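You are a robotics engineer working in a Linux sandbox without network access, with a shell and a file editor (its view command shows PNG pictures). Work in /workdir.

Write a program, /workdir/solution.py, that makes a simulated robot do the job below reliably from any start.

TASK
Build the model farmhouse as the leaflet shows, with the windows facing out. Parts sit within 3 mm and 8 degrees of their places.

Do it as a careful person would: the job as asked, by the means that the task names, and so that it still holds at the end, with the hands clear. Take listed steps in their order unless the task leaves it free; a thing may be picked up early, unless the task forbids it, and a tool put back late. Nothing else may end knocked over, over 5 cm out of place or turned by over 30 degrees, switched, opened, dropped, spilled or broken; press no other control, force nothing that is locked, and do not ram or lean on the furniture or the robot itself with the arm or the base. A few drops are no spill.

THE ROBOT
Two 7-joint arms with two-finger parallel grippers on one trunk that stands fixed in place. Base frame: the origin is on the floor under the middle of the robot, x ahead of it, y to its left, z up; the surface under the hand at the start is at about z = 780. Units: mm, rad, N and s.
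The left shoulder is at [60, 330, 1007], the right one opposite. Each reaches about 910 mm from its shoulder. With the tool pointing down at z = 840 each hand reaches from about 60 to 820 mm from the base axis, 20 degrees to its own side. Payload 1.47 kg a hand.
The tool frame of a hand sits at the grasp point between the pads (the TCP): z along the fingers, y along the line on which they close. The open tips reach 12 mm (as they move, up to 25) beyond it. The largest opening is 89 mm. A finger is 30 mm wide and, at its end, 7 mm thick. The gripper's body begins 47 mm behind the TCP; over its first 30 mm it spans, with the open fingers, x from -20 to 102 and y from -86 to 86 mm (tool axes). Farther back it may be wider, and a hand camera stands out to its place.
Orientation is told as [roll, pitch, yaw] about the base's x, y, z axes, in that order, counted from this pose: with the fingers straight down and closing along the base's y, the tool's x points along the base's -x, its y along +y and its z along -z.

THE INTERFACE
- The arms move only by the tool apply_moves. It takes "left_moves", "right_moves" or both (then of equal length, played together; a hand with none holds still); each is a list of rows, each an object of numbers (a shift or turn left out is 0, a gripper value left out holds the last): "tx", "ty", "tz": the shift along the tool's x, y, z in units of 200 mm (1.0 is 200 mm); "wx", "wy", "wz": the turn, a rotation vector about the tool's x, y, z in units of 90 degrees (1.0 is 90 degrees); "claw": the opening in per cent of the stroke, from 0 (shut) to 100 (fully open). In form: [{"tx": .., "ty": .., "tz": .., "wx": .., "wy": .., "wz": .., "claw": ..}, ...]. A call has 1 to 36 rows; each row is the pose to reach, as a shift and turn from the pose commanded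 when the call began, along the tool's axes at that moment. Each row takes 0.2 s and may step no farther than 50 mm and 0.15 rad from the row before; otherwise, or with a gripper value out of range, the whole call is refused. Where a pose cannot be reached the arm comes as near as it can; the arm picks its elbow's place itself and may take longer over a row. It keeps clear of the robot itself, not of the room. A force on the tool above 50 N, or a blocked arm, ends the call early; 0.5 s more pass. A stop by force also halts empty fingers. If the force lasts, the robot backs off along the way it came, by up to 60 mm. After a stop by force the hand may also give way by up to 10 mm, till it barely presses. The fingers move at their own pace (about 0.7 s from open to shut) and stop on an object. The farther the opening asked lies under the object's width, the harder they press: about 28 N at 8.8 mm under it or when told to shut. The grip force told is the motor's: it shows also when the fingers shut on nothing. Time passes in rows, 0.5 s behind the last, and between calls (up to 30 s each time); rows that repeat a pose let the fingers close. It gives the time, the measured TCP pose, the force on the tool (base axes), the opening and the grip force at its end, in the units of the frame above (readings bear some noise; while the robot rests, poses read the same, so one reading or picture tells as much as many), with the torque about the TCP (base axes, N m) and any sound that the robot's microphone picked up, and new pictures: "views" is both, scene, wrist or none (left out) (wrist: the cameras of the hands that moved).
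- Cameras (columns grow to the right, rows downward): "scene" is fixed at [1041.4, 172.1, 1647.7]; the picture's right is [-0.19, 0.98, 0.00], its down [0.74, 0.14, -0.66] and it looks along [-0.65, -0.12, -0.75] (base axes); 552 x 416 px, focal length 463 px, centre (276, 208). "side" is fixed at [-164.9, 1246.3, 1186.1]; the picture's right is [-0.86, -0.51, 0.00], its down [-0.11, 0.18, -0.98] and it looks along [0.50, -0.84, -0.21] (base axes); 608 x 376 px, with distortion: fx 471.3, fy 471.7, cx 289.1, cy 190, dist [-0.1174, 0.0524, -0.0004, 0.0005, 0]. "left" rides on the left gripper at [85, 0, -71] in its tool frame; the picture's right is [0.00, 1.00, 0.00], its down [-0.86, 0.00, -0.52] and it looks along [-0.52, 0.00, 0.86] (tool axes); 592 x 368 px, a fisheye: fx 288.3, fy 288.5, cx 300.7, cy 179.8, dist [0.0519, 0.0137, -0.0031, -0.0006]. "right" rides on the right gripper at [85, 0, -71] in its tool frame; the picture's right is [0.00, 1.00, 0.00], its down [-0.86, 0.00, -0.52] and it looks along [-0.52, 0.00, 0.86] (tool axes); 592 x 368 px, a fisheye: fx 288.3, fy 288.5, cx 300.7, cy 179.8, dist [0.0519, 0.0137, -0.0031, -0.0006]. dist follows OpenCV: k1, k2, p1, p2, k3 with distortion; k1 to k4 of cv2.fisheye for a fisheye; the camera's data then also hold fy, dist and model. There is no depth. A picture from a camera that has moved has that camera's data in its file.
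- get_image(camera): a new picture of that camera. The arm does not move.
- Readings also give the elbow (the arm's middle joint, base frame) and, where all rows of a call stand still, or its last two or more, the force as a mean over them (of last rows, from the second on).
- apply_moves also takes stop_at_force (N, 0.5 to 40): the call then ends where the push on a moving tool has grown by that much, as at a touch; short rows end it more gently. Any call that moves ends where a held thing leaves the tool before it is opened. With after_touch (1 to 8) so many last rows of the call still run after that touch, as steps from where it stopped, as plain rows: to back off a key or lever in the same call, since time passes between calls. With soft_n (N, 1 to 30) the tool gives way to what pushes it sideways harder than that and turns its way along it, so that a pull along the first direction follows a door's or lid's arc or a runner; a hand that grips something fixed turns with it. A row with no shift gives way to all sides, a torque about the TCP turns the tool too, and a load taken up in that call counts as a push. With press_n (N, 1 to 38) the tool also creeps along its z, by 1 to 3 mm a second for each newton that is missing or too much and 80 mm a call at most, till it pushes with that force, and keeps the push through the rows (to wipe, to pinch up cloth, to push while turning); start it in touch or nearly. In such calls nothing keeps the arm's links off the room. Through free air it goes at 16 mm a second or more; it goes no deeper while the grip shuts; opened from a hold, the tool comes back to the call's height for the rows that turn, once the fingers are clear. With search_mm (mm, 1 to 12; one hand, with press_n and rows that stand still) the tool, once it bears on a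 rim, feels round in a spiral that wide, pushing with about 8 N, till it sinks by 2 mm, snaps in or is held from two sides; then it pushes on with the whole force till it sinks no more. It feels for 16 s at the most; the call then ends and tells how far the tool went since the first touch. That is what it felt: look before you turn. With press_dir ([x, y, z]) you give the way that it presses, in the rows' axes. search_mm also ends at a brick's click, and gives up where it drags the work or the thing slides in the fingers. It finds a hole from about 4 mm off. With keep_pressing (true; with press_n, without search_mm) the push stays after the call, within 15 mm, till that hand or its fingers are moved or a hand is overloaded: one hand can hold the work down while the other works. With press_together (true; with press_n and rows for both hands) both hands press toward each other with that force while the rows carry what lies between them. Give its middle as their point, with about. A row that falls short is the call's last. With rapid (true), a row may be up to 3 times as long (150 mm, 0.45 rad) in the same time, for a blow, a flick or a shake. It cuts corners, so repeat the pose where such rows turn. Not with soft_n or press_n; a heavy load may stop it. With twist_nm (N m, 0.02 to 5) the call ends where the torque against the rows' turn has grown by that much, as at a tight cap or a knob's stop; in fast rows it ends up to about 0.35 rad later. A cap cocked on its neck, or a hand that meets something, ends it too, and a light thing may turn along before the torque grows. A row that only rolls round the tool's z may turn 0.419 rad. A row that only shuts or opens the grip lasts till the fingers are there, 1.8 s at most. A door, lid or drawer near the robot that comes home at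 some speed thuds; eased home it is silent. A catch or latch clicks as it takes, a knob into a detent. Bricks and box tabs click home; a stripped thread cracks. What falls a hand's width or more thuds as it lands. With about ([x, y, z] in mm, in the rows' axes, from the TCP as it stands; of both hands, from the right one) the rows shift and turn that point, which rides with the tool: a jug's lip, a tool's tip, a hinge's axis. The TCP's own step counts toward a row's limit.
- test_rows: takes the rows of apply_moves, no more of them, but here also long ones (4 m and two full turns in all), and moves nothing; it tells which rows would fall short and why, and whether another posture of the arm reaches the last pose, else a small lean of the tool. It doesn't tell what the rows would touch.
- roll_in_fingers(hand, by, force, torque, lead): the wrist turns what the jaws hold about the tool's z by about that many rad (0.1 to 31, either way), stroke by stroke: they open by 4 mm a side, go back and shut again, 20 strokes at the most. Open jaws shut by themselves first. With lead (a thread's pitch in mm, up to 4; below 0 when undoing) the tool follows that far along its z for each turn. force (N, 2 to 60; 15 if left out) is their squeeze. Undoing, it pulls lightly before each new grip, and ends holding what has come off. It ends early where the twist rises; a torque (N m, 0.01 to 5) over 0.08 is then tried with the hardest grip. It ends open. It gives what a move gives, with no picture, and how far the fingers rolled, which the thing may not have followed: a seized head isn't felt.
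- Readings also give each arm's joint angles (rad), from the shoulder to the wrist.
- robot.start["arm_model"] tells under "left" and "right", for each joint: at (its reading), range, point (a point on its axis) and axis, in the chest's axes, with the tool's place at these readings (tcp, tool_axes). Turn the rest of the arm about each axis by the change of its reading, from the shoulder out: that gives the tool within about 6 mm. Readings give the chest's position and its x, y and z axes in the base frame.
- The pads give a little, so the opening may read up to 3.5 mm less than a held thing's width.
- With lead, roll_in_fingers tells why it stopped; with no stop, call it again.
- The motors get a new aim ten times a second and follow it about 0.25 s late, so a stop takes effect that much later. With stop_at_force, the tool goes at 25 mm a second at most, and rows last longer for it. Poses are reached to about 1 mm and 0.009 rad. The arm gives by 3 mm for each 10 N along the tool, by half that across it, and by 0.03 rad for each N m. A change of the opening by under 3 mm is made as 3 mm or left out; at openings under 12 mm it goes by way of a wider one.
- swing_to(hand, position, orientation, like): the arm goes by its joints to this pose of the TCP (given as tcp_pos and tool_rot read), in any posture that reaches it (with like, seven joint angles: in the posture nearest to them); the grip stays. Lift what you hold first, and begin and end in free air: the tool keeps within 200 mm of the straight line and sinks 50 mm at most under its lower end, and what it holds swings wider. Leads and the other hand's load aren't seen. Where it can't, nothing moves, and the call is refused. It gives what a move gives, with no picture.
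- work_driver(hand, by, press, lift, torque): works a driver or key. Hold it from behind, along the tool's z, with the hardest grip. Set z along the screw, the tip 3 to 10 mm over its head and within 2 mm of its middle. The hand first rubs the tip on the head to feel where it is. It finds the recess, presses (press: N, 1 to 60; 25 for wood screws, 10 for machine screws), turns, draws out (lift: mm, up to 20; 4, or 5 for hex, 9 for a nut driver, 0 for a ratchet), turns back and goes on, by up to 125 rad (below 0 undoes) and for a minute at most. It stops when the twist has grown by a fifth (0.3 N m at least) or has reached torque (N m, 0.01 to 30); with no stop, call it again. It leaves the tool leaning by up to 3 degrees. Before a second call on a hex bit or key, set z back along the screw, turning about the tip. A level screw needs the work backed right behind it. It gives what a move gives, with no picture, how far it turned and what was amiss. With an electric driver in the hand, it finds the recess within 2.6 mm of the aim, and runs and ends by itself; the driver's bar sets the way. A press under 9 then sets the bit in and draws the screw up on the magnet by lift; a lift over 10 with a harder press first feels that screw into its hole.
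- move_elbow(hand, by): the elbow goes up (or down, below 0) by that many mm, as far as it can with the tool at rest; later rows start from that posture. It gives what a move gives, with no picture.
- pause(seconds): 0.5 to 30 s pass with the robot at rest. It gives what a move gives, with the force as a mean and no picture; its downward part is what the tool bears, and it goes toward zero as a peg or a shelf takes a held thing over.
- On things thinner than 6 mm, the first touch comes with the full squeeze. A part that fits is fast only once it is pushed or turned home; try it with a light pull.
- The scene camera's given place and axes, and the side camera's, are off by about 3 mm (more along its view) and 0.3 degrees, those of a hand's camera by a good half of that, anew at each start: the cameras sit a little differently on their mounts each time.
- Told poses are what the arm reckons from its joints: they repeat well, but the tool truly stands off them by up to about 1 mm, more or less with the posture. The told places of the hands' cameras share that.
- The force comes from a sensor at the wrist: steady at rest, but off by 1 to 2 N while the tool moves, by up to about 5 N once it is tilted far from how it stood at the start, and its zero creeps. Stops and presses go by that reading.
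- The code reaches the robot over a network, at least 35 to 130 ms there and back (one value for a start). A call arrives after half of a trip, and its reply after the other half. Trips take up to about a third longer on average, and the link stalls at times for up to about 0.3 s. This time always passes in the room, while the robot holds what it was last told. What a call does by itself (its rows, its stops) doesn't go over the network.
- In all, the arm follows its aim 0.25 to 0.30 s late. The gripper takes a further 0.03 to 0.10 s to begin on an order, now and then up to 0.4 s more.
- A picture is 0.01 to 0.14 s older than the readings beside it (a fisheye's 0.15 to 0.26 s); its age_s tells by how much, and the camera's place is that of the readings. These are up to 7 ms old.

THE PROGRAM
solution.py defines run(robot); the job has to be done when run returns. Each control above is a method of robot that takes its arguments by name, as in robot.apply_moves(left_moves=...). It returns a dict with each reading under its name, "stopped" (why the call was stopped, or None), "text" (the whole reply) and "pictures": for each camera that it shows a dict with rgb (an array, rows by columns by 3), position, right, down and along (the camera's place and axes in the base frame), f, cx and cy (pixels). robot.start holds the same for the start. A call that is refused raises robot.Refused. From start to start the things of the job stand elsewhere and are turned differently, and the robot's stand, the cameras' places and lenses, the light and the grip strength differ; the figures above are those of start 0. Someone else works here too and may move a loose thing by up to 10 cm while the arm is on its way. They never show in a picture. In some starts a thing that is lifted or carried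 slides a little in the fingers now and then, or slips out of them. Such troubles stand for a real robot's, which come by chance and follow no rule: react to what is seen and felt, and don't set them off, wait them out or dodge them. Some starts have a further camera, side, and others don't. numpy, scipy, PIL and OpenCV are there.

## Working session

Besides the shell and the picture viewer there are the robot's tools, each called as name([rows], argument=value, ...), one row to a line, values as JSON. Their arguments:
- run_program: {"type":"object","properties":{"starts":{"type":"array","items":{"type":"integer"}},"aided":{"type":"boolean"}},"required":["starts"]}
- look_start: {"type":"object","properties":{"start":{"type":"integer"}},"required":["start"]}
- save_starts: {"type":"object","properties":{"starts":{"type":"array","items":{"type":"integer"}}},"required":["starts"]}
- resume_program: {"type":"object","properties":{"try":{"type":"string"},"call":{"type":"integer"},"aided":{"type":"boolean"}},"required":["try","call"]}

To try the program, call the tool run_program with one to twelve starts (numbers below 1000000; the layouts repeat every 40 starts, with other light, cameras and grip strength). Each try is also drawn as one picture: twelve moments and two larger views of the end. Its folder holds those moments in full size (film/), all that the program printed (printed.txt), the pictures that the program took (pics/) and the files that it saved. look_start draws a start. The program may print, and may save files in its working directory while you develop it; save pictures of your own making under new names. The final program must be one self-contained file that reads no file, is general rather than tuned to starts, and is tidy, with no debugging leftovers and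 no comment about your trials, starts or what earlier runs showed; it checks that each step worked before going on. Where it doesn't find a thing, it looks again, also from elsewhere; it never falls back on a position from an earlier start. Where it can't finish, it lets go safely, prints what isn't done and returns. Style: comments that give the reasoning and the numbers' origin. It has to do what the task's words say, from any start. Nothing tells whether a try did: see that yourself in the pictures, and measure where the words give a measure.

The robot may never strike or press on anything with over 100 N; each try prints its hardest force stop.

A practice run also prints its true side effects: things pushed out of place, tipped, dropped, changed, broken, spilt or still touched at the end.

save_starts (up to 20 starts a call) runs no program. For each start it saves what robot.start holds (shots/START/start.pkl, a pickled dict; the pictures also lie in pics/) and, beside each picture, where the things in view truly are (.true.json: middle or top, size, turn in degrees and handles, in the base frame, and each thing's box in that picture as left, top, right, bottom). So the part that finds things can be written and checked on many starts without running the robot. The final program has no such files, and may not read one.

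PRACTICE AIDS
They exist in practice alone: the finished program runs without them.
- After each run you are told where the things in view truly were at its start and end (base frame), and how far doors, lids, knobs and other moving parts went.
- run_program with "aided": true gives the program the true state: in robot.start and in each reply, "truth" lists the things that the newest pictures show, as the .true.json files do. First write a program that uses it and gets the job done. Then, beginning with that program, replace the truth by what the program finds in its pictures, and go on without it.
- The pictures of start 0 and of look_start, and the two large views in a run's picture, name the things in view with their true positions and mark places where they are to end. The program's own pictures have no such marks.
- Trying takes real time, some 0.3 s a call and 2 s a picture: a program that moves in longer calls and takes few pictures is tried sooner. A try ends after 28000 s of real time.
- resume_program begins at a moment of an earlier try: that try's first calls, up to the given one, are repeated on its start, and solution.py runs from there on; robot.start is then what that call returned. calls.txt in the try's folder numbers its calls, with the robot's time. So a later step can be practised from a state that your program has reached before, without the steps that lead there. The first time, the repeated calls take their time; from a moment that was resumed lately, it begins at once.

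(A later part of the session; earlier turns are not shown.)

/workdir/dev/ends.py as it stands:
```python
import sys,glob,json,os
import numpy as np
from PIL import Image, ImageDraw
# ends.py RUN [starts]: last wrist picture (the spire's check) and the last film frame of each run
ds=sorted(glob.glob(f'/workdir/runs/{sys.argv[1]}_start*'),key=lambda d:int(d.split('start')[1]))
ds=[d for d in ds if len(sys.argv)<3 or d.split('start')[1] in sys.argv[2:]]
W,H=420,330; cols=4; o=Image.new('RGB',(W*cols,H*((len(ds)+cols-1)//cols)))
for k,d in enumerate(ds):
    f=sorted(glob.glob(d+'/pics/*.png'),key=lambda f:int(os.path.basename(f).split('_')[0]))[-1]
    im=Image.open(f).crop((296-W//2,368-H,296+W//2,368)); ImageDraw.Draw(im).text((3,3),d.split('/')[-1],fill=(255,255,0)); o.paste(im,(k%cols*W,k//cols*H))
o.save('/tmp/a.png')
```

run_program(starts=[43,83,49,52,54,55,56,57])

```text
start 43: the program ran to its end; ended at 1318 s after 649 calls; force stops 0; side effects: none; picture: runs/033_start43/film.png
truly, at the start (base frame, mm): farmhouse base middle [701.0, -100.0, 817.0], turned -90.0 degrees; model balcony middle [568.0, -219.0, 800.0], turned -156.0 degrees; model water trough middle [788.0, -331.0, 798.0], turned -178.0 degrees; long beam middle [612.0, 335.0, 798.0], turned 0.0 degrees; long beam middle [612.0, 294.0, 798.0], turned 0.0 degrees; short beam middle [612.0, 171.0, 798.0], turned 0.0 degrees; short beam middle [588.0, -54.0, 798.0], turned -109.0 degrees; window beam middle [721.0, 285.0, 798.0], turned -90.0 degrees; window beam middle [721.0, 120.0, 798.0], turned -90.0 degrees; short beam middle [616.0, 58.0, 798.0], turned 47.0 degrees; short beam middle [540.0, -5.0, 798.0], turned -89.0 degrees; long beam middle [612.0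, 253.0, 798.0], turned 0.0 degrees; long beam middle [612.0, 212.0, 798.0], turned 0.0 degrees; short beam middle [783.0, 336.0, 798.0], turned -80.0 degrees; short beam middle [770.0, 120.0, 798.0], turned -90.0 degrees; model gable middle [565.0, -475.0, 809.0], turned -90.0 degrees
truly, at the end (base frame, mm): farmhouse base middle [701.0, -100.0, 817.0], turned -90.0 degrees; model balcony middle [657.0, -100.0, 848.0], turned -89.0 degrees; model water trough middle [663.0, -181.0, 805.0], turned -90.0 degrees; long beam middle [751.0, -99.0, 881.0], turned -90.0 degrees; long beam middle [679.0, -100.0, 846.0], turned 90.0 degrees; short beam middle [715.0, -53.0, 873.0], turned 0.0 degrees; short beam middle [715.0, -145.0, 873.0], turned -180.0 degrees; window beam middle [752.0, -99.0, 864.0], turned 90.0 degrees; window beam middle [679.0, -99.0, 864.0], turned -90.0 degrees; short beam middle [715.0, -146.0, 855.0], turned 0.0 degrees; short beam middle [716.0, -54.0, 855.0], turned 180.0 degrees; long beam middle [751.0, -100.0, 846.0], turned 90.0 degrees; long beam middle [679.0, -99.0, 881.0], turned -90.0 degrees; short beam middle [715.0, -53.0, 890.0], turned -180.0 degrees; short beam middle [715.0, -145.0, 890.0], turned -180.0 degrees; model gable middle [679.0, -99.0, 911.0], turned -90.0 degrees
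[402] the left arm has no way to where it is needed
[527] the right arm has no way to where it is needed
[527] the right arm has no way to where it is needed
[559] the house is no longer where it was

start 83: the program ran to its end; ended at 1879 s after 884 calls; force stops 0; side effects: none; picture: runs/033_start83/film.png
truly, at the start (base frame, mm): farmhouse base middle [701.0, -100.0, 817.0], turned -90.0 degrees; model balcony middle [568.0, -219.0, 800.0], turned -156.0 degrees; model water trough middle [788.0, -331.0, 798.0], turned -178.0 degrees; long beam middle [612.0, 335.0, 798.0], turned 0.0 degrees; long beam middle [612.0, 294.0, 798.0], turned 0.0 degrees; short beam middle [612.0, 171.0, 798.0], turned 0.0 degrees; short beam middle [588.0, -54.0, 798.0], turned -109.0 degrees; window beam middle [721.0, 285.0, 798.0], turned -90.0 degrees; window beam middle [721.0, 120.0, 798.0], turned -90.0 degrees; short beam middle [616.0, 58.0, 798.0], turned 47.0 degrees; short beam middle [540.0, -5.0, 798.0], turned -89.0 degrees; long beam middle [612.0, 253.0, 798.0], turned 0.0 degrees; long beam middle [612.0, 212.0, 798.0], turned 0.0 degrees; short beam middle [783.0, 336.0, 798.0], turned -80.0 degrees; short beam middle [770.0, 120.0, 798.0], turned -90.0 degrees; model gable middle [565.0, -475.0, 809.0], turned -90.0 degrees
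truly, at the end (base frame, mm): farmhouse base middle [701.0, -100.0, 817.0], turned -90.0 degrees; model balcony middle [657.0, -99.0, 848.0], turned -90.0 degrees; model water trough middle [664.0, -179.0, 805.0], turned -90.0 degrees; long beam middle [679.0, -99.0, 881.0], turned -90.0 degrees; long beam middle [752.0, -99.0, 881.0], turned 90.0 degrees; short beam middle [716.0, -53.0, 873.0], turned 0.0 degrees; short beam middle [716.0, -145.0, 873.0], turned 180.0 degrees; window beam middle [679.0, -99.0, 864.0], turned -89.0 degrees; window beam middle [753.0, -99.0, 864.0], turned 90.0 degrees; short beam middle [716.0, -145.0, 855.0], turned 0.0 degrees; short beam middle [716.0, -53.0, 855.0], turned -180.0 degrees; long beam middle [679.0, -99.0, 846.0], turned 90.0 degrees; long beam middle [752.0, -99.0, 846.0], turned 90.0 degrees; short beam middle [715.0, -145.0, 890.0], turned 0.0 degrees; short beam middle [715.0, -53.0, 890.0], turned 0.0 degrees; model gable middle [679.0, -98.0, 911.0], turned -90.0 degrees
[82] the long beam is no longer where it was
[140] something lies where the long beam was to be set down
[256] the short beam lies 5 mm and 0 degrees from where it was
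[329] something lies where the window beam was to be set down
[334] something lies where the window beam was to be set down
[518] the short beam is no longer where it was
[533] the short beam lies 4 mm and 0 degrees from where it was
[611] the short beam catches on the way into its place
[661] the short beam is no longer where it was
[757] the right arm has no way to where it is needed
[757] the right arm has no way to where it is needed
[789] the house is no longer where it was

start 49: the program ran to its end; ended at 903 s after 457 calls; force stops 0; side effects: none; picture: runs/033_start49/film.png
truly, at the start (base frame, mm): farmhouse base middle [401.0, 50.0, 817.0], turned -90.0 degrees; model balcony middle [449.0, -77.0, 800.0], turned -171.0 degrees; model water trough middle [454.0, 182.0, 798.0], turned 95.0 degrees; long beam middle [312.0, 485.0, 798.0], turned 0.0 degrees; long beam middle [312.0, 444.0, 798.0], turned 0.0 degrees; short beam middle [481.0, 357.0, 798.0], turned -178.0 degrees; short beam middle [286.0, 287.0, 798.0], turned 176.0 degrees; window beam middle [405.0, 480.0, 798.0], turned 96.0 degrees; window beam middle [421.0, 270.0, 798.0], turned -90.0 degrees; short beam middle [312.0, 239.0, 798.0], turned 0.0 degrees; short beam middle [312.0, 198.0, 798.0], turned 0.0 degrees; long beam middle [312.0, 403.0, 798.0], turned 0.0 degrees; long beam middle [312.0, 362.0, 798.0], turned 0.0 degrees; short beam middle [514.0, 510.0, 797.0], turned -168.0 degrees; short beam middle [515.0, 271.0, 796.0], turned 10.0 degrees; model gable middle [265.0, -325.0, 809.0], turned -90.0 degrees
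truly, at the end (base frame, mm): farmhouse base middle [401.0, 50.0, 817.0], turned -90.0 degrees; model balcony middle [356.0, 50.0, 848.0], turned -90.0 degrees; model water trough middle [363.0, -30.0, 805.0], turned 90.0 degrees; long beam middle [379.0, 51.0, 881.0], turned -90.0 degrees; long beam middle [379.0, 50.0, 846.0], turned -90.0 degrees; short beam middle [415.0, 5.0, 890.0], turned -180.0 degrees; short beam middle [415.0, 4.0, 873.0], turned -180.0 degrees; window beam middle [452.0, 50.0, 864.0], turned 90.0 degrees; window beam middle [378.0, 50.0, 864.0], turned -90.0 degrees; short beam middle [415.0, 96.0, 855.0], turned 0.0 degrees; short beam middle [415.0, 4.0, 855.0], turned 0.0 degrees; long beam middle [451.0, 50.0, 846.0], turned -90.0 degrees; long beam middle [451.0, 50.0, 881.0], turned -90.0 degrees; short beam middle [415.0, 97.0, 890.0], turned -180.0 degrees; short beam middle [415.0, 96.0, 873.0], turned 0.0 degrees; model gable middle [451.0, 51.0, 911.0], turned -90.0 degrees

start 52: the program ran to its end; ended at 985 s after 480 calls; force stops 0; side effects: none; picture: runs/033_start52/film.png
truly, at the start (base frame, mm): farmhouse base middle [401.0, -100.0, 817.0], turned -90.0 degrees; model balcony middle [286.0, -336.0, 800.0], turned -19.0 degrees; model water trough middle [330.0, -271.0, 798.0], turned 112.0 degrees; long beam middle [312.0, 335.0, 798.0], turned 0.0 degrees; long beam middle [514.0, 190.0, 797.0], turned 165.0 degrees; short beam middle [312.0, 171.0, 798.0], turned 0.0 degrees; short beam middle [312.0, 130.0, 798.0], turned 0.0 degrees; window beam middle [421.0, 285.0, 798.0], turned -90.0 degrees; window beam middle [421.0, 120.0, 798.0], turned -90.0 degrees; short beam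 middle [312.0, 89.0, 798.0], turned 0.0 degrees; short beam middle [312.0, 48.0, 798.0], turned 0.0 degrees; long beam middle [312.0, 253.0, 798.0], turned 0.0 degrees; long beam middle [312.0, 212.0, 798.0], turned 0.0 degrees; short beam middle [470.0, 285.0, 798.0], turned -90.0 degrees; short beam middle [305.0, 371.0, 789.0], turned -179.0 degrees; model gable middle [427.0, -315.0, 809.0], turned -62.0 degrees
truly, at the end (base frame, mm): farmhouse base middle [401.0, -100.0, 817.0], turned -90.0 degrees; model balcony middle [357.0, -100.0, 848.0], turned -88.0 degrees; model water trough middle [362.0, -181.0, 805.0], turned 90.0 degrees; long beam middle [451.0, -101.0, 881.0], turned -90.0 degrees; long beam middle [379.0, -101.0, 881.0], turned 90.0 degrees; short beam middle [415.0, -147.0, 890.0], turned 0.0 degrees; short beam middle [415.0, -54.0, 855.0], turned 0.0 degrees; window beam middle [452.0, -100.0, 864.0], turned 90.0 degrees; window beam middle [378.0, -100.0, 864.0], turned -90.0 degrees; short beam middle [415.0, -146.0, 855.0], turned 0.0 degrees; short beam middle [415.0, -147.0, 873.0], turned 0.0 degrees; long beam middle [379.0, -100.0, 846.0], turned -90.0 degrees; long beam middle [451.0, -100.0, 846.0], turned -90.0 degrees; short beam middle [415.0, -55.0, 873.0], turned 180.0 degrees; short beam middle [415.0, -55.0, 890.0], turned 179.0 degrees; model gable middle [380.0, -101.0, 911.0], turned 90.0 degrees
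[32] the trough is no longer where it was

start 54: the program ran to its end; ended at 961 s after 462 calls; force stops 0; side effects: none; picture: runs/033_start54/film.png
truly, at the start (base frame, mm): farmhouse base middle [451.0, -50.0, 817.0], turned -90.0 degrees; model balcony middle [430.0, -279.0, 800.0], turned 106.0 degrees; model water trough middle [369.0, -228.0, 798.0], turned 13.0 degrees; long beam middle [362.0, 385.0, 798.0], turned 0.0 degrees; long beam middle [362.0, 344.0, 798.0], turned 0.0 degrees; short beam middle [362.0, 221.0, 798.0], turned 0.0 degrees; short beam middle [362.0, 180.0, 798.0], turned 0.0 degrees; window beam middle [454.0, 165.0, 798.0], turned -104.0 degrees; window beam middle [320.0, 8.0, 798.0], turned -119.0 degrees; short beam middle [362.0, 139.0, 798.0], turned 0.0 degrees; short beam middle [362.0, 98.0, 798.0], turned 0.0 degrees; long beam middle [400.0, 294.0, 798.0], turned 5.0 degrees; long beam middle [362.0, 262.0, 798.0], turned 0.0 degrees; short beam middle [504.0, 403.0, 798.0], turned 130.0 degrees; short beam middle [565.0, 204.0, 796.0], turned -41.0 degrees; model gable middle [315.0, -425.0, 809.0], turned -90.0 degrees
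truly, at the end (base frame, mm): farmhouse base middle [451.0, -50.0, 817.0], turned -90.0 degrees; model balcony middle [407.0, -51.0, 848.0], turned -89.0 degrees; model water trough middle [413.0, -130.0, 805.0], turned 90.0 degrees; long beam middle [501.0, -50.0, 881.0], turned -91.0 degrees; long beam middle [429.0, -50.0, 846.0], turned -90.0 degrees; short beam middle [465.0, -96.0, 890.0], turned 0.0 degrees; short beam middle [465.0, -5.0, 873.0], turned 0.0 degrees; window beam middle [428.0, -50.0, 864.0], turned -90.0 degrees; window beam middle [502.0, -50.0, 864.0], turned 90.0 degrees; short beam middle [466.0, -97.0, 873.0], turned 0.0 degrees; short beam middle [465.0, -96.0, 855.0], turned 0.0 degrees; long beam middle [501.0, -50.0, 846.0], turned -90.0 degrees; long beam middle [429.0, -50.0, 881.0], turned -91.0 degrees; short beam middle [465.0, -4.0, 855.0], turned 0.0 degrees; short beam middle [466.0, -4.0, 890.0], turned 0.0 degrees; model gable middle [502.0, -50.0, 911.0], turned -91.0 degrees
[203] the short beam is no longer where it was

start 55: the program ran to its end; ended at 885 s after 456 calls; force stops 0; side effects: none; picture: runs/033_start55/film.png
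truly, at the start (base frame, mm): farmhouse base middle [401.0, 0.0, 817.0], turned -90.0 degrees; model balcony middle [374.0, -222.0, 800.0], turned 164.0 degrees; model water trough middle [273.0, -95.0, 798.0], turned 87.0 degrees; long beam middle [312.0, 435.0, 798.0], turned 0.0 degrees; long beam middle [312.0, 394.0, 798.0], turned 0.0 degrees; short beam middle [312.0, 271.0, 798.0], turned 0.0 degrees; short beam middle [312.0, 230.0, 798.0], turned 0.0 degrees; window beam middle [417.0, 428.0, 798.0], turned -82.0 degrees; window beam middle [421.0, 220.0, 798.0], turned -90.0 degrees; short beam middle [312.0, 189.0, 798.0], turned 0.0 degrees; short beam middle [402.0, 126.0, 798.0], turned -1.0 degrees; long beam middle [312.0, 353.0, 798.0], turned 0.0 degrees; long beam middle [312.0, 312.0, 798.0], turned 0.0 degrees; short beam middle [496.0, 403.0, 798.0], turned 51.0 degrees; short beam middle [465.0, 240.0, 798.0], turned 72.0 degrees; model gable middle [246.0, -240.0, 809.0], turned -87.0 degrees
truly, at the end (base frame, mm): farmhouse base middle [401.0, 0.0, 817.0], turned -90.0 degrees; model balcony middle [356.0, 0.0, 848.0], turned -90.0 degrees; model water trough middle [362.0, -80.0, 805.0], turned 90.0 degrees; long beam middle [451.0, 0.0, 846.0], turned -90.0 degrees; long beam middle [451.0, 1.0, 881.0], turned -90.0 degrees; short beam middle [415.0, -45.0, 890.0], turned 0.0 degrees; short beam middle [414.0, 47.0, 873.0], turned 0.0 degrees; window beam middle [452.0, 1.0, 864.0], turned 90.0 degrees; window beam middle [378.0, 1.0, 864.0], turned -90.0 degrees; short beam middle [415.0, -45.0, 873.0], turned 0.0 degrees; short beam middle [415.0, 47.0, 890.0], turned 0.0 degrees; long beam middle [379.0, 0.0, 881.0], turned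 -90.0 degrees; long beam middle [379.0, 0.0, 846.0], turned -90.0 degrees; short beam middle [415.0, -45.0, 855.0], turned 0.0 degrees; short beam middle [415.0, 47.0, 855.0], turned 0.0 degrees; model gable middle [379.0, 1.0, 911.0], turned -90.0 degrees

start 56: the program ran to its end; ended at 885 s after 429 calls; force stops 0; side effects: none; picture: runs/033_start56/film.png
truly, at the start (base frame, mm): farmhouse base middle [501.0, 50.0, 817.0], turned -90.0 degrees; model balcony middle [441.0, -185.0, 800.0], turned -25.0 degrees; model water trough middle [488.0, -107.0, 798.0], turned -98.0 degrees; long beam middle [412.0, 485.0, 798.0], turned 0.0 degrees; long beam middle [412.0, 444.0, 798.0], turned 0.0 degrees; short beam middle [439.0, 303.0, 798.0], turned -10.0 degrees; short beam middle [575.0, 390.0, 798.0], turned -16.0 degrees; window beam middle [497.0, 485.0, 798.0], turned -91.0 degrees; window beam middle [521.0, 270.0, 798.0], turned -90.0 degrees; short beam middle [375.0, 214.0, 798.0], turned -24.0 degrees; short beam middle [378.0, 80.0, 798.0], turned 120.0 degrees; long beam middle [412.0, 403.0, 798.0], turned 0.0 degrees; long beam middle [412.0, 362.0, 798.0], turned 0.0 degrees; short beam middle [584.0, 505.0, 798.0], turned 61.0 degrees; short beam middle [570.0, 270.0, 798.0], turned -90.0 degrees; model gable middle [365.0, -325.0, 809.0], turned -90.0 degrees
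truly, at the end (base frame, mm): farmhouse base middle [501.0, 50.0, 817.0], turned -90.0 degrees; model balcony middle [457.0, 50.0, 848.0], turned -90.0 degrees; model water trough middle [463.0, -30.0, 805.0], turned -90.0 degrees; long beam middle [479.0, 50.0, 846.0], turned -90.0 degrees; long beam middle [552.0, 50.0, 846.0], turned -90.0 degrees; short beam middle [515.0, 96.0, 855.0], turned 0.0 degrees; short beam middle [515.0, 97.0, 890.0], turned 0.0 degrees; window beam middle [552.0, 50.0, 864.0], turned 90.0 degrees; window beam middle [479.0, 50.0, 864.0], turned -90.0 degrees; short beam middle [515.0, 4.0, 890.0], turned 0.0 degrees; short beam middle [516.0, 97.0, 873.0], turned 180.0 degrees; long beam middle [479.0, 51.0, 881.0], turned -90.0 degrees; long beam middle [552.0, 51.0, 881.0], turned -90.0 degrees; short beam middle [515.0, 4.0, 855.0], turned 0.0 degrees; short beam middle [515.0, 5.0, 873.0], turned 180.0 degrees; model gable middle [551.0, 50.0, 911.0], turned -90.0 degrees

start 57: the program ran to its end; ended at 1154 s after 569 calls; force stops 0; side effects: none; picture: runs/033_start57/film.png
truly, at the start (base frame, mm): farmhouse base middle [551.0, -100.0, 817.0], turned -90.0 degrees; model balcony middle [414.0, -74.0, 800.0], turned 78.0 degrees; model water trough middle [624.0, -329.0, 798.0], turned -99.0 degrees; long beam middle [486.0, 342.0, 798.0], turned 11.0 degrees; long beam middle [394.0, 358.0, 798.0], turned 87.0 degrees; short beam middle [462.0, 171.0, 798.0], turned 0.0 degrees; short beam middle [462.0, 130.0, 798.0], turned 0.0 degrees; window beam middle [571.0, 285.0, 798.0], turned -90.0 degrees; window beam middle [571.0, 120.0, 798.0], turned -90.0 degrees; short beam middle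 [462.0, 89.0, 798.0], turned 0.0 degrees; short beam middle [462.0, 48.0, 798.0], turned 0.0 degrees; long beam middle [462.0, 253.0, 798.0], turned 0.0 degrees; long beam middle [462.0, 212.0, 798.0], turned 0.0 degrees; short beam middle [676.0, 275.0, 787.0], turned 93.0 degrees; short beam middle [472.0, 296.0, 798.0], turned -176.0 degrees; model gable middle [415.0, -475.0, 809.0], turned -90.0 degrees
truly, at the end (base frame, mm): farmhouse base middle [551.0, -100.0, 817.0], turned -90.0 degrees; model balcony middle [506.0, -99.0, 848.0], turned -91.0 degrees; model water trough middle [512.0, -180.0, 805.0], turned -90.0 degrees; long beam middle [529.0, -100.0, 846.0], turned -90.0 degrees; long beam middle [600.0, -101.0, 881.0], turned -90.0 degrees; short beam middle [565.0, -146.0, 873.0], turned 0.0 degrees; short beam middle [565.0, -54.0, 855.0], turned 0.0 degrees; window beam middle [602.0, -100.0, 864.0], turned 90.0 degrees; window beam middle [528.0, -100.0, 864.0], turned -90.0 degrees; short beam middle [565.0, -146.0, 855.0], turned 0.0 degrees; short beam middle [564.0, -54.0, 890.0], turned -180.0 degrees; long beam middle [528.0, -101.0, 881.0], turned -90.0 degrees; long beam middle [601.0, -100.0, 846.0], turned 90.0 degrees; short beam middle [564.0, -146.0, 890.0], turned 0.0 degrees; short beam middle [565.0, -54.0, 873.0], turned 180.0 degrees; model gable middle [527.0, -100.0, 911.0], turned -90.0 degrees
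[41] the right arm was stopped on its way (stopped in row 8 (right hand): the held thing left the tool; the commanded pose is now the measured one)
[284] the right arm was stopped on its way (stopped in row 4 (right hand): the held thing left the tool; the commanded pose is now the measured one)
```

```bash
cd /workdir; rm -f /tmp/a.png; python dev/ends.py 033; grep -v test_rows runs/033_start43/diag.txt | awk -F'[|\\]]' '($2>=392 && $2<=404) || ($2>=515 && $2<=600)' | cut -c1-170
```

```text
[ 784|394]   track 0.41 0.2 0.1 -0.3 / -0.3 -0.1 -0.1
[ 784|394]   seat long beam 0.46 max 0.9 z -0.8..0.4 slant 45
[ 784|394] PLACED long beam seen off by 0.1 0.0 -0.2 / -0.3 0.5 0.4 house 715.7 -100.9 790.1 -90.1
[ 789|396] GRASP left short beam at 770 120 798 cost 5.8 gap 22 tilt 30/30 lean 0 tip -13 0 -1 -> 565 -205 798 real 1044
[ 794|398]   confirm short beam 0.46 -0.7 0.0 0.2 / -0.2 0.2 0.0
[ 799|400]   lower -0.3 off 0.4 -0.6 0.0 / 0.3 -0.1 -0.0 F 0.0 -0.2 0.0 -
[ 801|402] !! the left arm has no way to where it is needed
[ 807|404]   load 0.34 0.1 -0.1 -0.0 / -0.0 0.3 -0.0 gap 13.9
[1044|516]   peck 0.4 tool-xy 0.1 0.3 yaw -0.1 row 18
[1044|516]   straight 0 0.3 0.1 -0.5 / 0.0 -0.0 -0.1 -> 0.3 0.1 -0.5 / 0.0 -0.0 -0.1 F 0.9 -0.1 1.2
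[1050|521]   track 0.40 -0.0 -0.3 0.1 / -0.2 -0.1 -0.0
[1050|521]   seat gable 0.65 max 2.1 z -1.9..-0.5 slant 44
[1050|521] PLACED gable seen off by -0.0 0.9 -1.2 / -0.2 0.6 -0.1 house 715.6 -101.2 790.2 -90.1
[1050|521] EASE roof 795 -462 817 up 0.06 -0.00 1.00
[1050|521] GRASP right roof at 795 -462 817 cost 5.7 gap 24 tilt 16/15 lean 10 tip -0 -7 37 -> 625 110 792 real 1363
[1057|523]   confirm roof 0.61 -0.3 -0.3 -0.0 / -0.3 0.2 -0.4
[1061|525]   lower 0.1 off 0.2 0.3 0.0 / 0.1 -0.2 0.1 F 0.0 0.7 0.6 -
[1064|527] !! the right arm has no way to where it is needed
[1064|527] !! the right arm has no way to where it is needed
[1074|530]   load 0.58 -0.3 -1.0 0.8 / 2.9 0.0 -0.1 gap 16.3
[1079|532]   lower 2.4 off -0.7 -0.1 0.0 / 0.1 0.1 -0.3 F 0.2 0.4 1.0 stopped in row 12
[1084|536]   confirm roof 0.59 0.2 -0.4 -0.3 / -0.2 -0.1 -0.0
[1094|539]   swing right 71 -> -14 0.4 -0.1 0.3 / 0.1 -0.1 0.2
[1110|549] DETECT roof cpu 11 0.55 at 654 126 820 up -0.00 -0.00 1.00
[1110|549] FIND 5 views; missing []
[1126|551] GRASP right roof at 654 126 820 cost 2.7 gap 24 tilt 15/15 lean 0 tip -0 -14 34 -> 715 -100 902 real 1454
[1133|553]   confirm roof 0.62 0.6 -1.0 0.4 / 0.1 0.4 -0.2
[1137|555]   lower 0.5 off 0.3 0.6 0.0 / -0.2 0.0 0.2 F 0.7 0.3 0.2 -
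[1144|559]   confirm house 0.00 0.0 0.0 0.0 / 0.0 0.0 0.0
[1144|559] !! the house is no longer where it was
[1151|562]   load 0.62 0.5 0.1 0.5 / 0.3 0.2 0.3 gap 16.0
[1156|564]   lower 0.9 off 0.4 -0.2 0.0 / -0.0 0.2 0.4 F 0.8 0.1 0.6 stopped in row 12
[1160|568]   confirm roof 0.63 -0.2 0.0 0.4 / -0.1 0.3 0.0
[1179|578] DETECT house cpu 5 0.36 at 701 -100 860 up -0.00 -0.00 1.00
[1179|578] DETECT roof cpu 1 0.50 at 670 -445 820 up 0.00 0.00 1.00
[1179|578] FIND 5 views; missing []
[1179|578] GRASP right roof at 670 -445 820 cost 1.0 gap 24 tilt 15/15 lean 0 tip 0 2 34 -> 716 -100 901 real 1521
[1189|580]   confirm roof 0.66 0.3 0.5 1.7 / -0.2 0.2 -0.0
[1194|582]   lower 0.0 off 0.0 -0.7 0.0 / 0.0 -0.2 -0.3 F 0.4 0.3 0.3 -
[1201|586]   confirm house 0.00 0.0 0.0 0.0 / 0.0 0.0 0.0
[1201|586]   load 0.50 -0.3 -0.2 0.5 / 0.3 -0.2 -0.0 gap 16.0
[1201|586]   track 0.00 0.0 0.0 0.0 / 0.0 0.0 0.0
[1204|587]   load 0.48 0.0 -0.0 -0.0 / 0.0 -0.0 0.0 gap 16.0
[1204|587]   track 0.00 0.0 0.0 0.0 / 0.0 0.0 0.0
[1210|589]   peck 1.2 tool-xy -0.4 0.5 yaw -0.3 row 17
[1212|592]   straight 3 -0.4 -0.5 -0.5 / 0.1 -0.4 -0.3 -> -0.3 -0.6 0.7 / -0.1 0.1 0.1 F 0.0 0.8 -0.2
[1221|597]   track 0.34 -0.6 -1.2 -0.1 / -0.5 0.3 0.2
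[1221|597]   seat roof 0.57 max 1.4 z 0.6..1.0 slant 44
[1221|597] PLACED roof seen off by -0.1 -0.8 0.8 / 0.2 -0.0 -0.0 house 715.0 -101.5 789.2 -89.9
[1221|597] GRASP right turret at 546 -363 812 cost 0.8 gap 28 tilt 15/14 lean 0 tip 3 2 5 -> 676 -100 948 real 1574
[1225|599]   confirm turret 0.36 0.0 -0.2 -0.6 / -0.1 -0.0 -0.1
```

View /tmp/a.png

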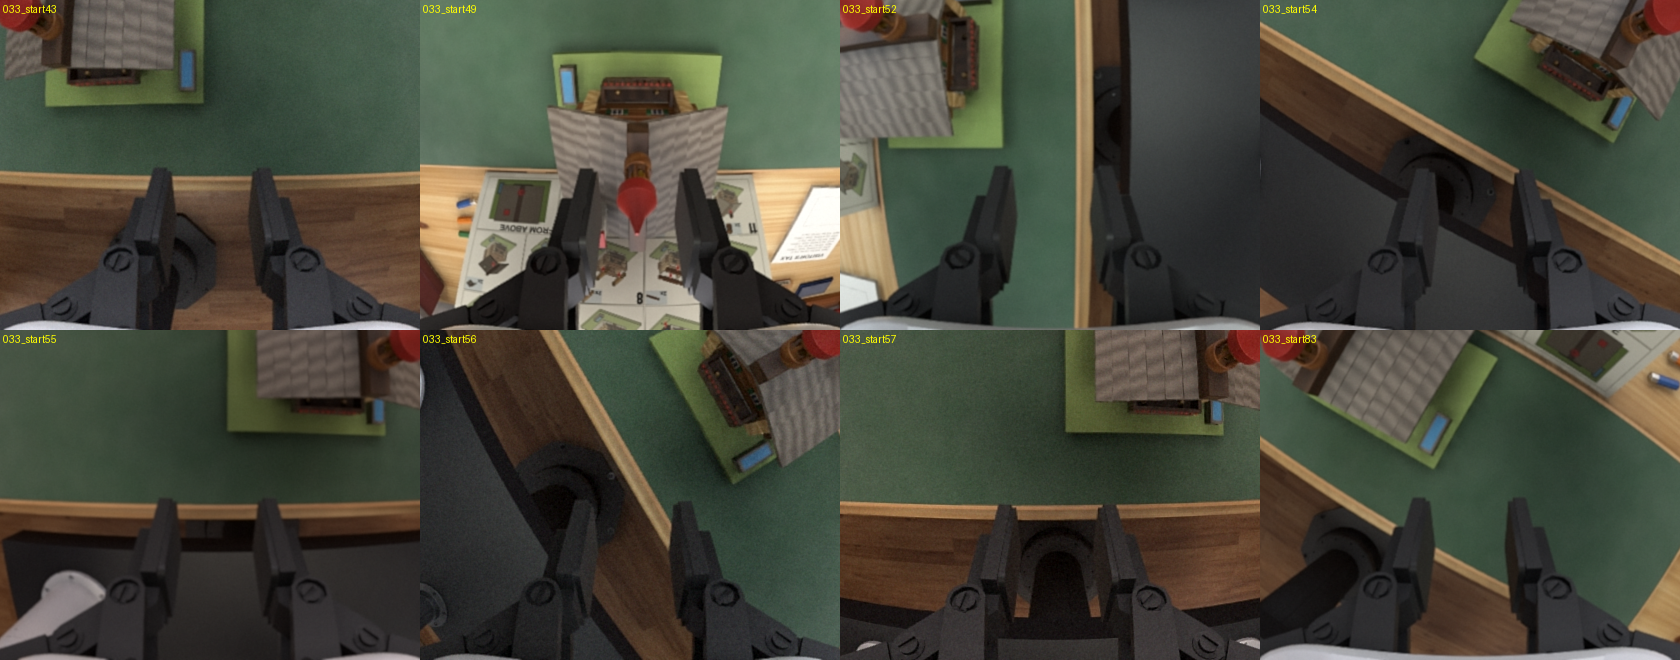

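```bash
cd /workdir; grep -v test_rows runs/033_start83/diag.txt | awk -F'[|\\]]' '($2>=78 && $2<=150) || ($2>=236 && $2<=262) || ($2>=316 && $2<=345) || ($2>=503 && $2<=540)' | cut -c1-160
```

```text
[ 185| 80]   swing right 72 -> -8 -0.2 -0.1 -0.7 / 0.0 -0.2 0.1
[ 185| 80] GRASP left long beam at 613 338 799 cost 2.9 gap 22 tilt 15/15 lean 0 tip -1 0 -3 -> 564 -205 797 real 315
[ 191| 82]   confirm long beam 0.18 0.0 0.0 0.0 / 0.0 0.0 0.0
[ 191| 82] !! the long beam is no longer where it was
[ 208| 93] DETECT long beam cpu 13 0.39 at 614 334 799 up 0.00 -0.00 1.00
[ 208| 93] FIND 5 views; missing []
[ 208| 93] GRASP left long beam at 613 253 800 cost 2.3 gap 22 tilt 15/15 lean 0 tip -1 0 -3 -> 564 -205 797 real 353
[ 227| 95]   confirm long beam 0.64 2.7 -2.2 0.0 / 0.0 -0.0 -0.1
[ 232| 97]   lower 0.7 off 0.2 0.2 0.0 / -0.3 -0.2 -0.1 F -0.2 0.0 0.2 -
[ 238|101]   load 0.42 -0.0 1.6 0.1 / 0.2 -0.3 0.4 gap 14.0
[ 243|103]   lower 2.7 off 0.7 -0.6 0.0 / -0.0 0.2 -0.2 F 0.1 0.3 0.3 stopped in row 11
[ 248|107]   confirm long beam 0.57 -0.2 0.5 0.9 / 0.4 0.1 0.0
[ 254|109] GRASP right long beam at 565 -205 801 cost 1.3 gap 22 tilt 0/0 lean 0 tip 0 0 -3 -> 678 -100 846 real 399
[ 259|111]   confirm long beam 0.58 -1.7 -0.5 0.2 / 0.4 -0.1 0.3
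[ 264|113]   lower -0.2 off 0.3 -0.3 0.0 / 0.2 0.4 0.2 F 0.1 0.2 -0.1 -
[ 268|117]   confirm house 0.65 0.3 0.6 0.0 / 0.1 -0.2 0.1
[ 268|117]   load 0.43 -3.6 -0.0 3.3 / 0.0 0.1 0.0 gap 14.0
[ 268|117]   track 0.65 0.0 0.0 -0.0 / 0.0 -0.0 0.0
[ 271|118]   load 0.44 0.1 -0.1 -0.1 / -0.0 -0.1 -0.1 gap 14.0
[ 271|118]   track 0.59 0.1 0.0 -0.1 / -0.1 0.0 0.0
[ 276|120]   lower 8.8 off 0.1 0.5 0.0 / 0.1 0.2 -0.3 F -0.1 0.1 0.3 stopped in row 14
[ 277|121]   rim -0.2
[ 282|123]   peck 0.7 tool-xy -0.2 0.0 yaw 0.2 row 16
[ 282|123]   straight 0 0.0 -0.2 -0.5 / 0.1 0.2 0.2 -> 0.0 -0.2 -0.5 / 0.1 0.2 0.2 F 0.0 0.3 0.4
[ 288|128]   track 0.55 -0.8 -0.3 -0.5 / -0.3 0.3 -0.2
[ 288|128]   seat long beam 0.33 max 0.6 z -0.3..-0.1 slant 44
[ 288|128] PLACED long beam seen off by 0.4 0.1 -0.2 / 0.6 -0.0 0.1 house 713.4 -99.5 788.4 -89.9
[ 293|130] GRASP left long beam at 613 295 800 cost 1.0 gap 22 tilt 0/0 lean 0 tip 0 0 -7 -> 610 110 798 real 445
[ 300|132]   confirm long beam 0.63 2.1 -2.2 1.4 / -0.1 0.4 0.1
[ 305|134]   lower 0.2 off -0.2 0.2 0.0 / -0.1 0.1 -0.2 F -0.4 0.4 0.0 -
[ 310|138]   load 0.38 0.7 1.2 -1.9 / 0.1 0.6 0.7 gap 14.0
[ 313|140]   lower 5.9 off -0.9 -0.2 -0.0 / 0.1 0.1 0.3 F -0.2 0.5 -0.5 stopped in row 6 
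[ 313|140] !! something lies where the long beam was to be set down
[ 322|143]   load 0.37 -0.4 0.5 0.7 / 0.1 -0.4 -0.6 gap 14.0
[ 327|145]   lower 3.9 off 0.1 0.2 0.0 / 0.1 -0.3 -0.3 F -0.3 0.4 0.6 stopped in row 10
[ 332|149]   confirm long beam 0.50 0.1 -0.3 -0.0 / -0.2 -0.1 0.1
[ 541|237]   lower 0.1 off -0.3 -0.1 0.0 / 0.0 -0.0 0.3 F -0.2 -0.1 0.0 -
[ 547|241]   confirm house 0.68 1.4 -0.3 0.1 / 0.1 -0.2 -0.1
[ 547|241]   load 0.36 -1.1 0.1 1.8 / 0.0 0.2 -0.2 gap 14.0
[ 547|241]   track 0.68 0.0 0.0 0.0 / 0.0 -0.0 -0.0
[ 549|242]   load 0.38 -0.2 0.0 0.2 / 0.0 -0.1 -0.1 gap 14.0
[ 549|242]   track 0.66 -0.2 0.1 0.1 / 0.1 0.1 0.2
[ 554|244]   lower 8.5 off -0.5 -0.4 -0.0 / 0.1 -0.0 -0.1 F -0.1 0.1 0.6 stopped in row 14
[ 555|245]   rim -0.5
[ 560|247]   peck 3.4 tool-xy 0.2 -0.4 yaw -0.1 row 14
[ 564|248]   peck 0.6 tool-xy -0.9 0.2 yaw -0.1 row 19
[ 565|249]   straight 1 -0.9 -0.2 -0.5 / 0.1 -0.0 -0.1 -> 0.4 0.2 -0.6 / 0.1 -0.0 0.3 F -0.7 -0.2 0.5
[ 571|254]   track 0.55 -0.4 -0.5 -0.3 / -0.2 -0.0 -0.1
[ 571|254]   seat short beam 0.56 max 0.6 z -0.3..0.1 slant 45
[ 571|254] PLACED short beam seen off by -0.1 0.4 -0.1 / 0.1 1.3 0.2 house 714.5 -100.3 788.6 -89.8
[ 571|254] GRASP right short beam at 542 -8 801 cost 1.2 gap 22 tilt 15/15 lean 0 tip 2 0 -6 -> 714 -54 854 real 779
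[ 577|256]   confirm short beam 0.58 -2.6 3.4 -1.6 / 0.4 0.0 -0.1
[ 577|256] !! the short beam lies 5 mm and 0 degrees from where it was
[ 577|256] GRASP right short beam at 539 -4 799 cost 1.1 gap 22 tilt 15/15 lean 0 tip 1 0 -5 -> 714 -54 854 real 785
[ 579|258]   confirm short beam 0.60 -0.1 -0.0 -0.7 / 0.5 0.3 0.0
[ 584|260]   lower 0.1 off 0.3 0.3 0.0 / 0.2 0.3 0.3 F -0.4 0.1 0.3 -
[ 698|317]   track 0.59 -0.1 0.4 -0.3 / -0.0 0.1 -0.2
[ 698|317]   seat window beam 0.36 max 0.7 z -0.5..0.1 slant 45
[ 698|317] PLACED window beam seen off by 0.3 0.1 -0.2 / 0.6 0.2 0.2 house 714.6 -100.1 788.9 -90.0
[ 698|317] EASE window beam 722 121 796 up -0.03 -0.05 1.00
[ 703|319] GRASP left window beam at 722 121 796 cost 3.3 gap 23 tilt 3/0 lean 0 tip -23 -1 -4 -> 641 80 799 real 931
[ 708|321]   confirm window beam 0.50 0.3 1.6 2.5 / -0.1 0.0 0.1
[ 712|323]   lower -0.1 off 0.1 -0.5 -0.0 / 0.1 -0.0 -0.1 F 0.0 0.6 0.0 -
[ 721|327]   load 0.35 0.5 1.5 -4.4 / -0.1 -2.9 -0.1 gap 15.5
[ 725|329]   lower 4.2 off 0.1 -0.1 0.0 / 0.0 0.2 -0.0 F 0.0 0.5 0.6 stopped in row 9 
[ 725|329] !! something lies where the window beam was to be set down
[ 729|332]   load 0.37 0.2 0.2 -0.7 / 0.0 -0.9 -0.3 gap 15.5
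[ 733|334]   lower 5.7 off 0.3 0.1 0.0 / -0.1 0.5 -0.2 F 0.1 1.1 0.1 stopped in row 8 
[ 733|334] !! something lies where the window beam was to be set down
[ 737|337]   load 0.44 -0.7 0.2 1.8 / 0.0 -0.0 -0.0 gap 15.5
[ 742|339]   lower 3.0 off 0.2 0.1 -0.0 / 0.1 0.0 -0.1 F -0.2 0.2 -0.1 stopped in row 10
[ 747|343]   confirm window beam 0.60 -0.5 -1.0 0.1 / -0.4 0.2 -0.1
[1075|503]   load 0.29 -0.6 -0.1 0.4 / 0.0 -0.2 0.1 gap 14.0
[1075|503]   track 0.45 0.1 -0.2 0.2 / -0.0 -0.0 0.0
[1080|505]   lower 8.1 off 0.6 -0.3 0.0 / 0.3 -0.0 0.1 F 0.2 -0.4 0.4 stopped in row 14
[1081|506]   rim -0.9
[1086|508]   peck 0.4 tool-xy -0.7 -0.3 yaw 0.1 row 19
[1087|509]   straight 1 0.3 0.7 -0.5 / -0.0 0.4 0.1 -> -0.3 -0.3 0.0 / -0.3 -0.1 0.1 F 0.3 -0.2 0.4
[1098|514]   track 0.46 -1.3 1.3 0.0 / 0.1 0.1 0.2
[1098|514]   seat long beam 0.44 max 0.6 z -0.3..-0.2 slant 44
[1098|514] PLACED long beam seen off by 0.5 -0.1 -0.3 / -0.4 0.0 -0.0 house 713.8 -99.4 788.9 -89.9
[1098|514] EASE short beam 786 336 798 up -0.00 -0.00 1.00
[1106|516] GRASP left short beam at 786 336 798 cost 4.3 gap 22 tilt 10/0 lean 10 tip 0 0 -4 -> 566 95 799 real 1407
[1111|518]   confirm short beam 0.18 0.0 0.0 0.0 / 0.0 0.0 0.0
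[1111|518] !! the short beam is no longer where it was
[1134|530] DETECT short beam cpu 7 0.43 at 783 334 797 up -0.00 0.00 1.00
[1134|530] FIND 5 views; missing []
[1134|530] GRASP left short beam at 783 334 797 cost 6.5 gap 22 tilt 15/15 lean 0 tip 31 0 -3 -> 566 95 799 real 1443
[1150|533]   confirm short beam 0.57 -1.9 -0.8 3.5 / 0.3 1.6 -0.0
[1150|533] !! the short beam lies 4 mm and 0 degrees from where it was
[1150|533] GRASP left short beam at 781 333 800 cost 3.3 gap 22 tilt 15/15 lean 0 tip -1 0 -5 -> 566 95 799 real 1456
[1153|535]   confirm short beam 0.57 0.2 -0.1 0.8 / 0.3 0.8 -0.1
[1158|537]   lower 0.3 off 0.4 -0.7 0.0 / -0.1 -0.2 -0.4 F 0.1 0.8 0.3 -
```

```bash
cd /workdir && grep -v test_rows runs/033_start83/diag.txt | awk -F'[|\\]]' '($2>=552 && $2<=664)' | cut -c1-130 | awk '/peck/{n++; if(n>6 && n%6) next} {print}'
```

```text
[1188|553]   lower -0.3 off -0.0 -0.1 0.0 / -0.1 0.1 0.1 F 0.1 0.1 -0.1 -
[1195|557]   confirm house 0.42 1.1 -0.5 0.1 / 0.1 -0.3 0.0
[1195|557]   load 0.34 5.2 0.2 3.2 / 0.1 -2.2 -0.3 gap 14.0
[1195|557]   track 0.43 0.0 0.0 0.0 / 0.0 -0.0 -0.0
[1198|558]   load 0.36 -0.0 0.0 0.0 / 0.0 -0.1 -0.1 gap 14.0
[1198|558]   track 0.45 0.3 -0.1 -0.3 / -0.0 -0.1 -0.1
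[1201|560]   lower 15.0 off -0.2 0.6 -0.0 / -0.1 -0.2 -0.1 F 0.2 -0.2 1.2 stopped in row 7 
[1203|561]   rim 0.0
[1206|563]   peck 5.7 tool-xy -0.0 0.0 yaw 0.4 row 11
[1210|564]   peck 5.8 tool-xy -0.9 0.0 yaw -0.1 row 13
[1212|565]   peck 5.7 tool-xy -0.3 0.2 yaw -0.1 row 12
[1215|566]   peck 8.3 tool-xy 0.1 -1.1 yaw -0.1 row 10
[1217|567]   peck 8.4 tool-xy 0.9 0.3 yaw 0.4 row 9 
[1220|568]   peck 6.1 tool-xy -0.8 0.5 yaw -0.1 row 12
[1231|572]   load 0.33 0.1 0.0 0.1 / 0.0 -0.0 -0.0 gap 14.0
[1231|572]   track 0.42 -0.4 -0.1 -0.1 / -0.1 0.2 0.1
[1235|574]   lower 14.9 off -0.6 -0.4 0.0 / -0.1 -0.1 0.3 F 0.1 -0.1 0.7 stopped in row 8 
[1236|575]   rim 0.0
[1244|579]   peck 6.1 tool-xy -0.0 0.4 yaw 0.3 row 8 
[1257|585]   peck 5.8 tool-xy 1.1 -0.7 yaw -0.2 row 8 
[1259|586]   load 0.34 0.0 -0.0 0.0 / -0.0 0.0 0.0 gap 14.0
[1259|586]   track 0.42 0.1 0.1 0.1 / -0.1 0.2 0.1
[1263|588]   lower 14.3 off 0.5 -0.5 0.0 / -0.0 0.1 -0.1 F 0.1 0.0 0.7 stopped in row 9 
[1264|589]   rim 0.0
[1284|596]   peck 5.8 tool-xy -0.4 0.9 yaw -0.2 row 13
[1301|602]   peck 8.9 tool-xy -0.1 -1.5 yaw -0.0 row 8 
[1317|608]   peck 8.0 tool-xy 0.7 1.7 yaw -0.1 row 7 
[1324|611] !! the short beam catches on the way into its place
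[1330|614]   load 0.41 -0.3 -0.0 0.2 / 0.0 -0.4 -0.1 gap 14.0
[1334|616]   lower 0.9 off 0.2 0.1 -0.0 / 0.0 -0.2 0.0 F 0.4 -0.1 0.4 stopped in row 11
[1340|620]   confirm short beam 0.68 -0.0 -1.4 0.3 / -0.8 0.2 -0.4
[1362|632] DETECT short beam cpu 14 0.41 at 566 -49 797 up -0.00 0.00 1.00
[1362|632] FIND 5 views; missing []
[1382|635]   swing left -37 -> -8 0.3 -0.5 0.2 / 0.1 -0.1 -0.0
[1382|635] GRASP right short beam at 566 -49 797 cost 1.7 gap 22 tilt 15/15 lean 0 tip -1 0 -3 -> 715 -145 891 real 1858
[1388|637]   confirm short beam 0.67 -0.1 0.2 1.5 / -0.1 -0.0 -0.3
[1393|639]   lower 0.3 off 0.3 -0.3 0.0 / -0.1 -0.3 -0.3 F 0.3 -0.3 -0.1 -
[1400|643]   confirm house 0.42 0.3 -0.0 0.1 / 0.2 0.1 -0.0
[1400|643]   load 0.31 0.2 -0.0 1.1 / -0.0 -0.2 -0.0 gap 14.0
[1400|643]   track 0.43 -0.0 0.0 0.1 / 0.1 0.0 -0.0
[1403|644]   load 0.30 0.3 0.1 -0.3 / 0.0 0.4 -0.1 gap 14.0
[1403|644]   track 0.44 -0.1 -0.1 -0.2 / 0.0 -0.0 0.1
[1407|646]   lower 8.8 off 0.3 0.2 0.0 / -0.3 0.3 0.2 F 0.4 -0.4 0.7 stopped in row 13
[1409|647]   rim -0.2
[1416|652]   straight 3 1.1 -0.1 -0.5 / 0.1 0.1 0.2 -> -0.0 0.3 0.3 / 0.1 0.1 -0.3 F 0.3 -0.3 -0.2
[1422|657]   track 0.44 -1.2 0.4 -0.7 / -0.0 0.3 0.2
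[1422|657]   seat short beam 0.62 max 0.7 z -0.1..0.5 slant 45
[1422|657] PLACED short beam seen off by -0.0 -0.1 0.2 / 0.2 0.9 -0.3 house 714.1 -99.4 788.1 -89.6
[1422|657] EASE short beam 772 121 795 up 0.04 0.04 1.00
[1428|659] GRASP left short beam at 772 121 795 cost 6.4 gap 22 tilt 8/0 lean 10 tip 0 0 -1 -> 611 110 799 real 1914
[1434|661]   confirm short beam 0.15 0.0 0.0 0.0 / 0.0 0.0 0.0
[1434|661] !! the short beam is no longer where it was
```

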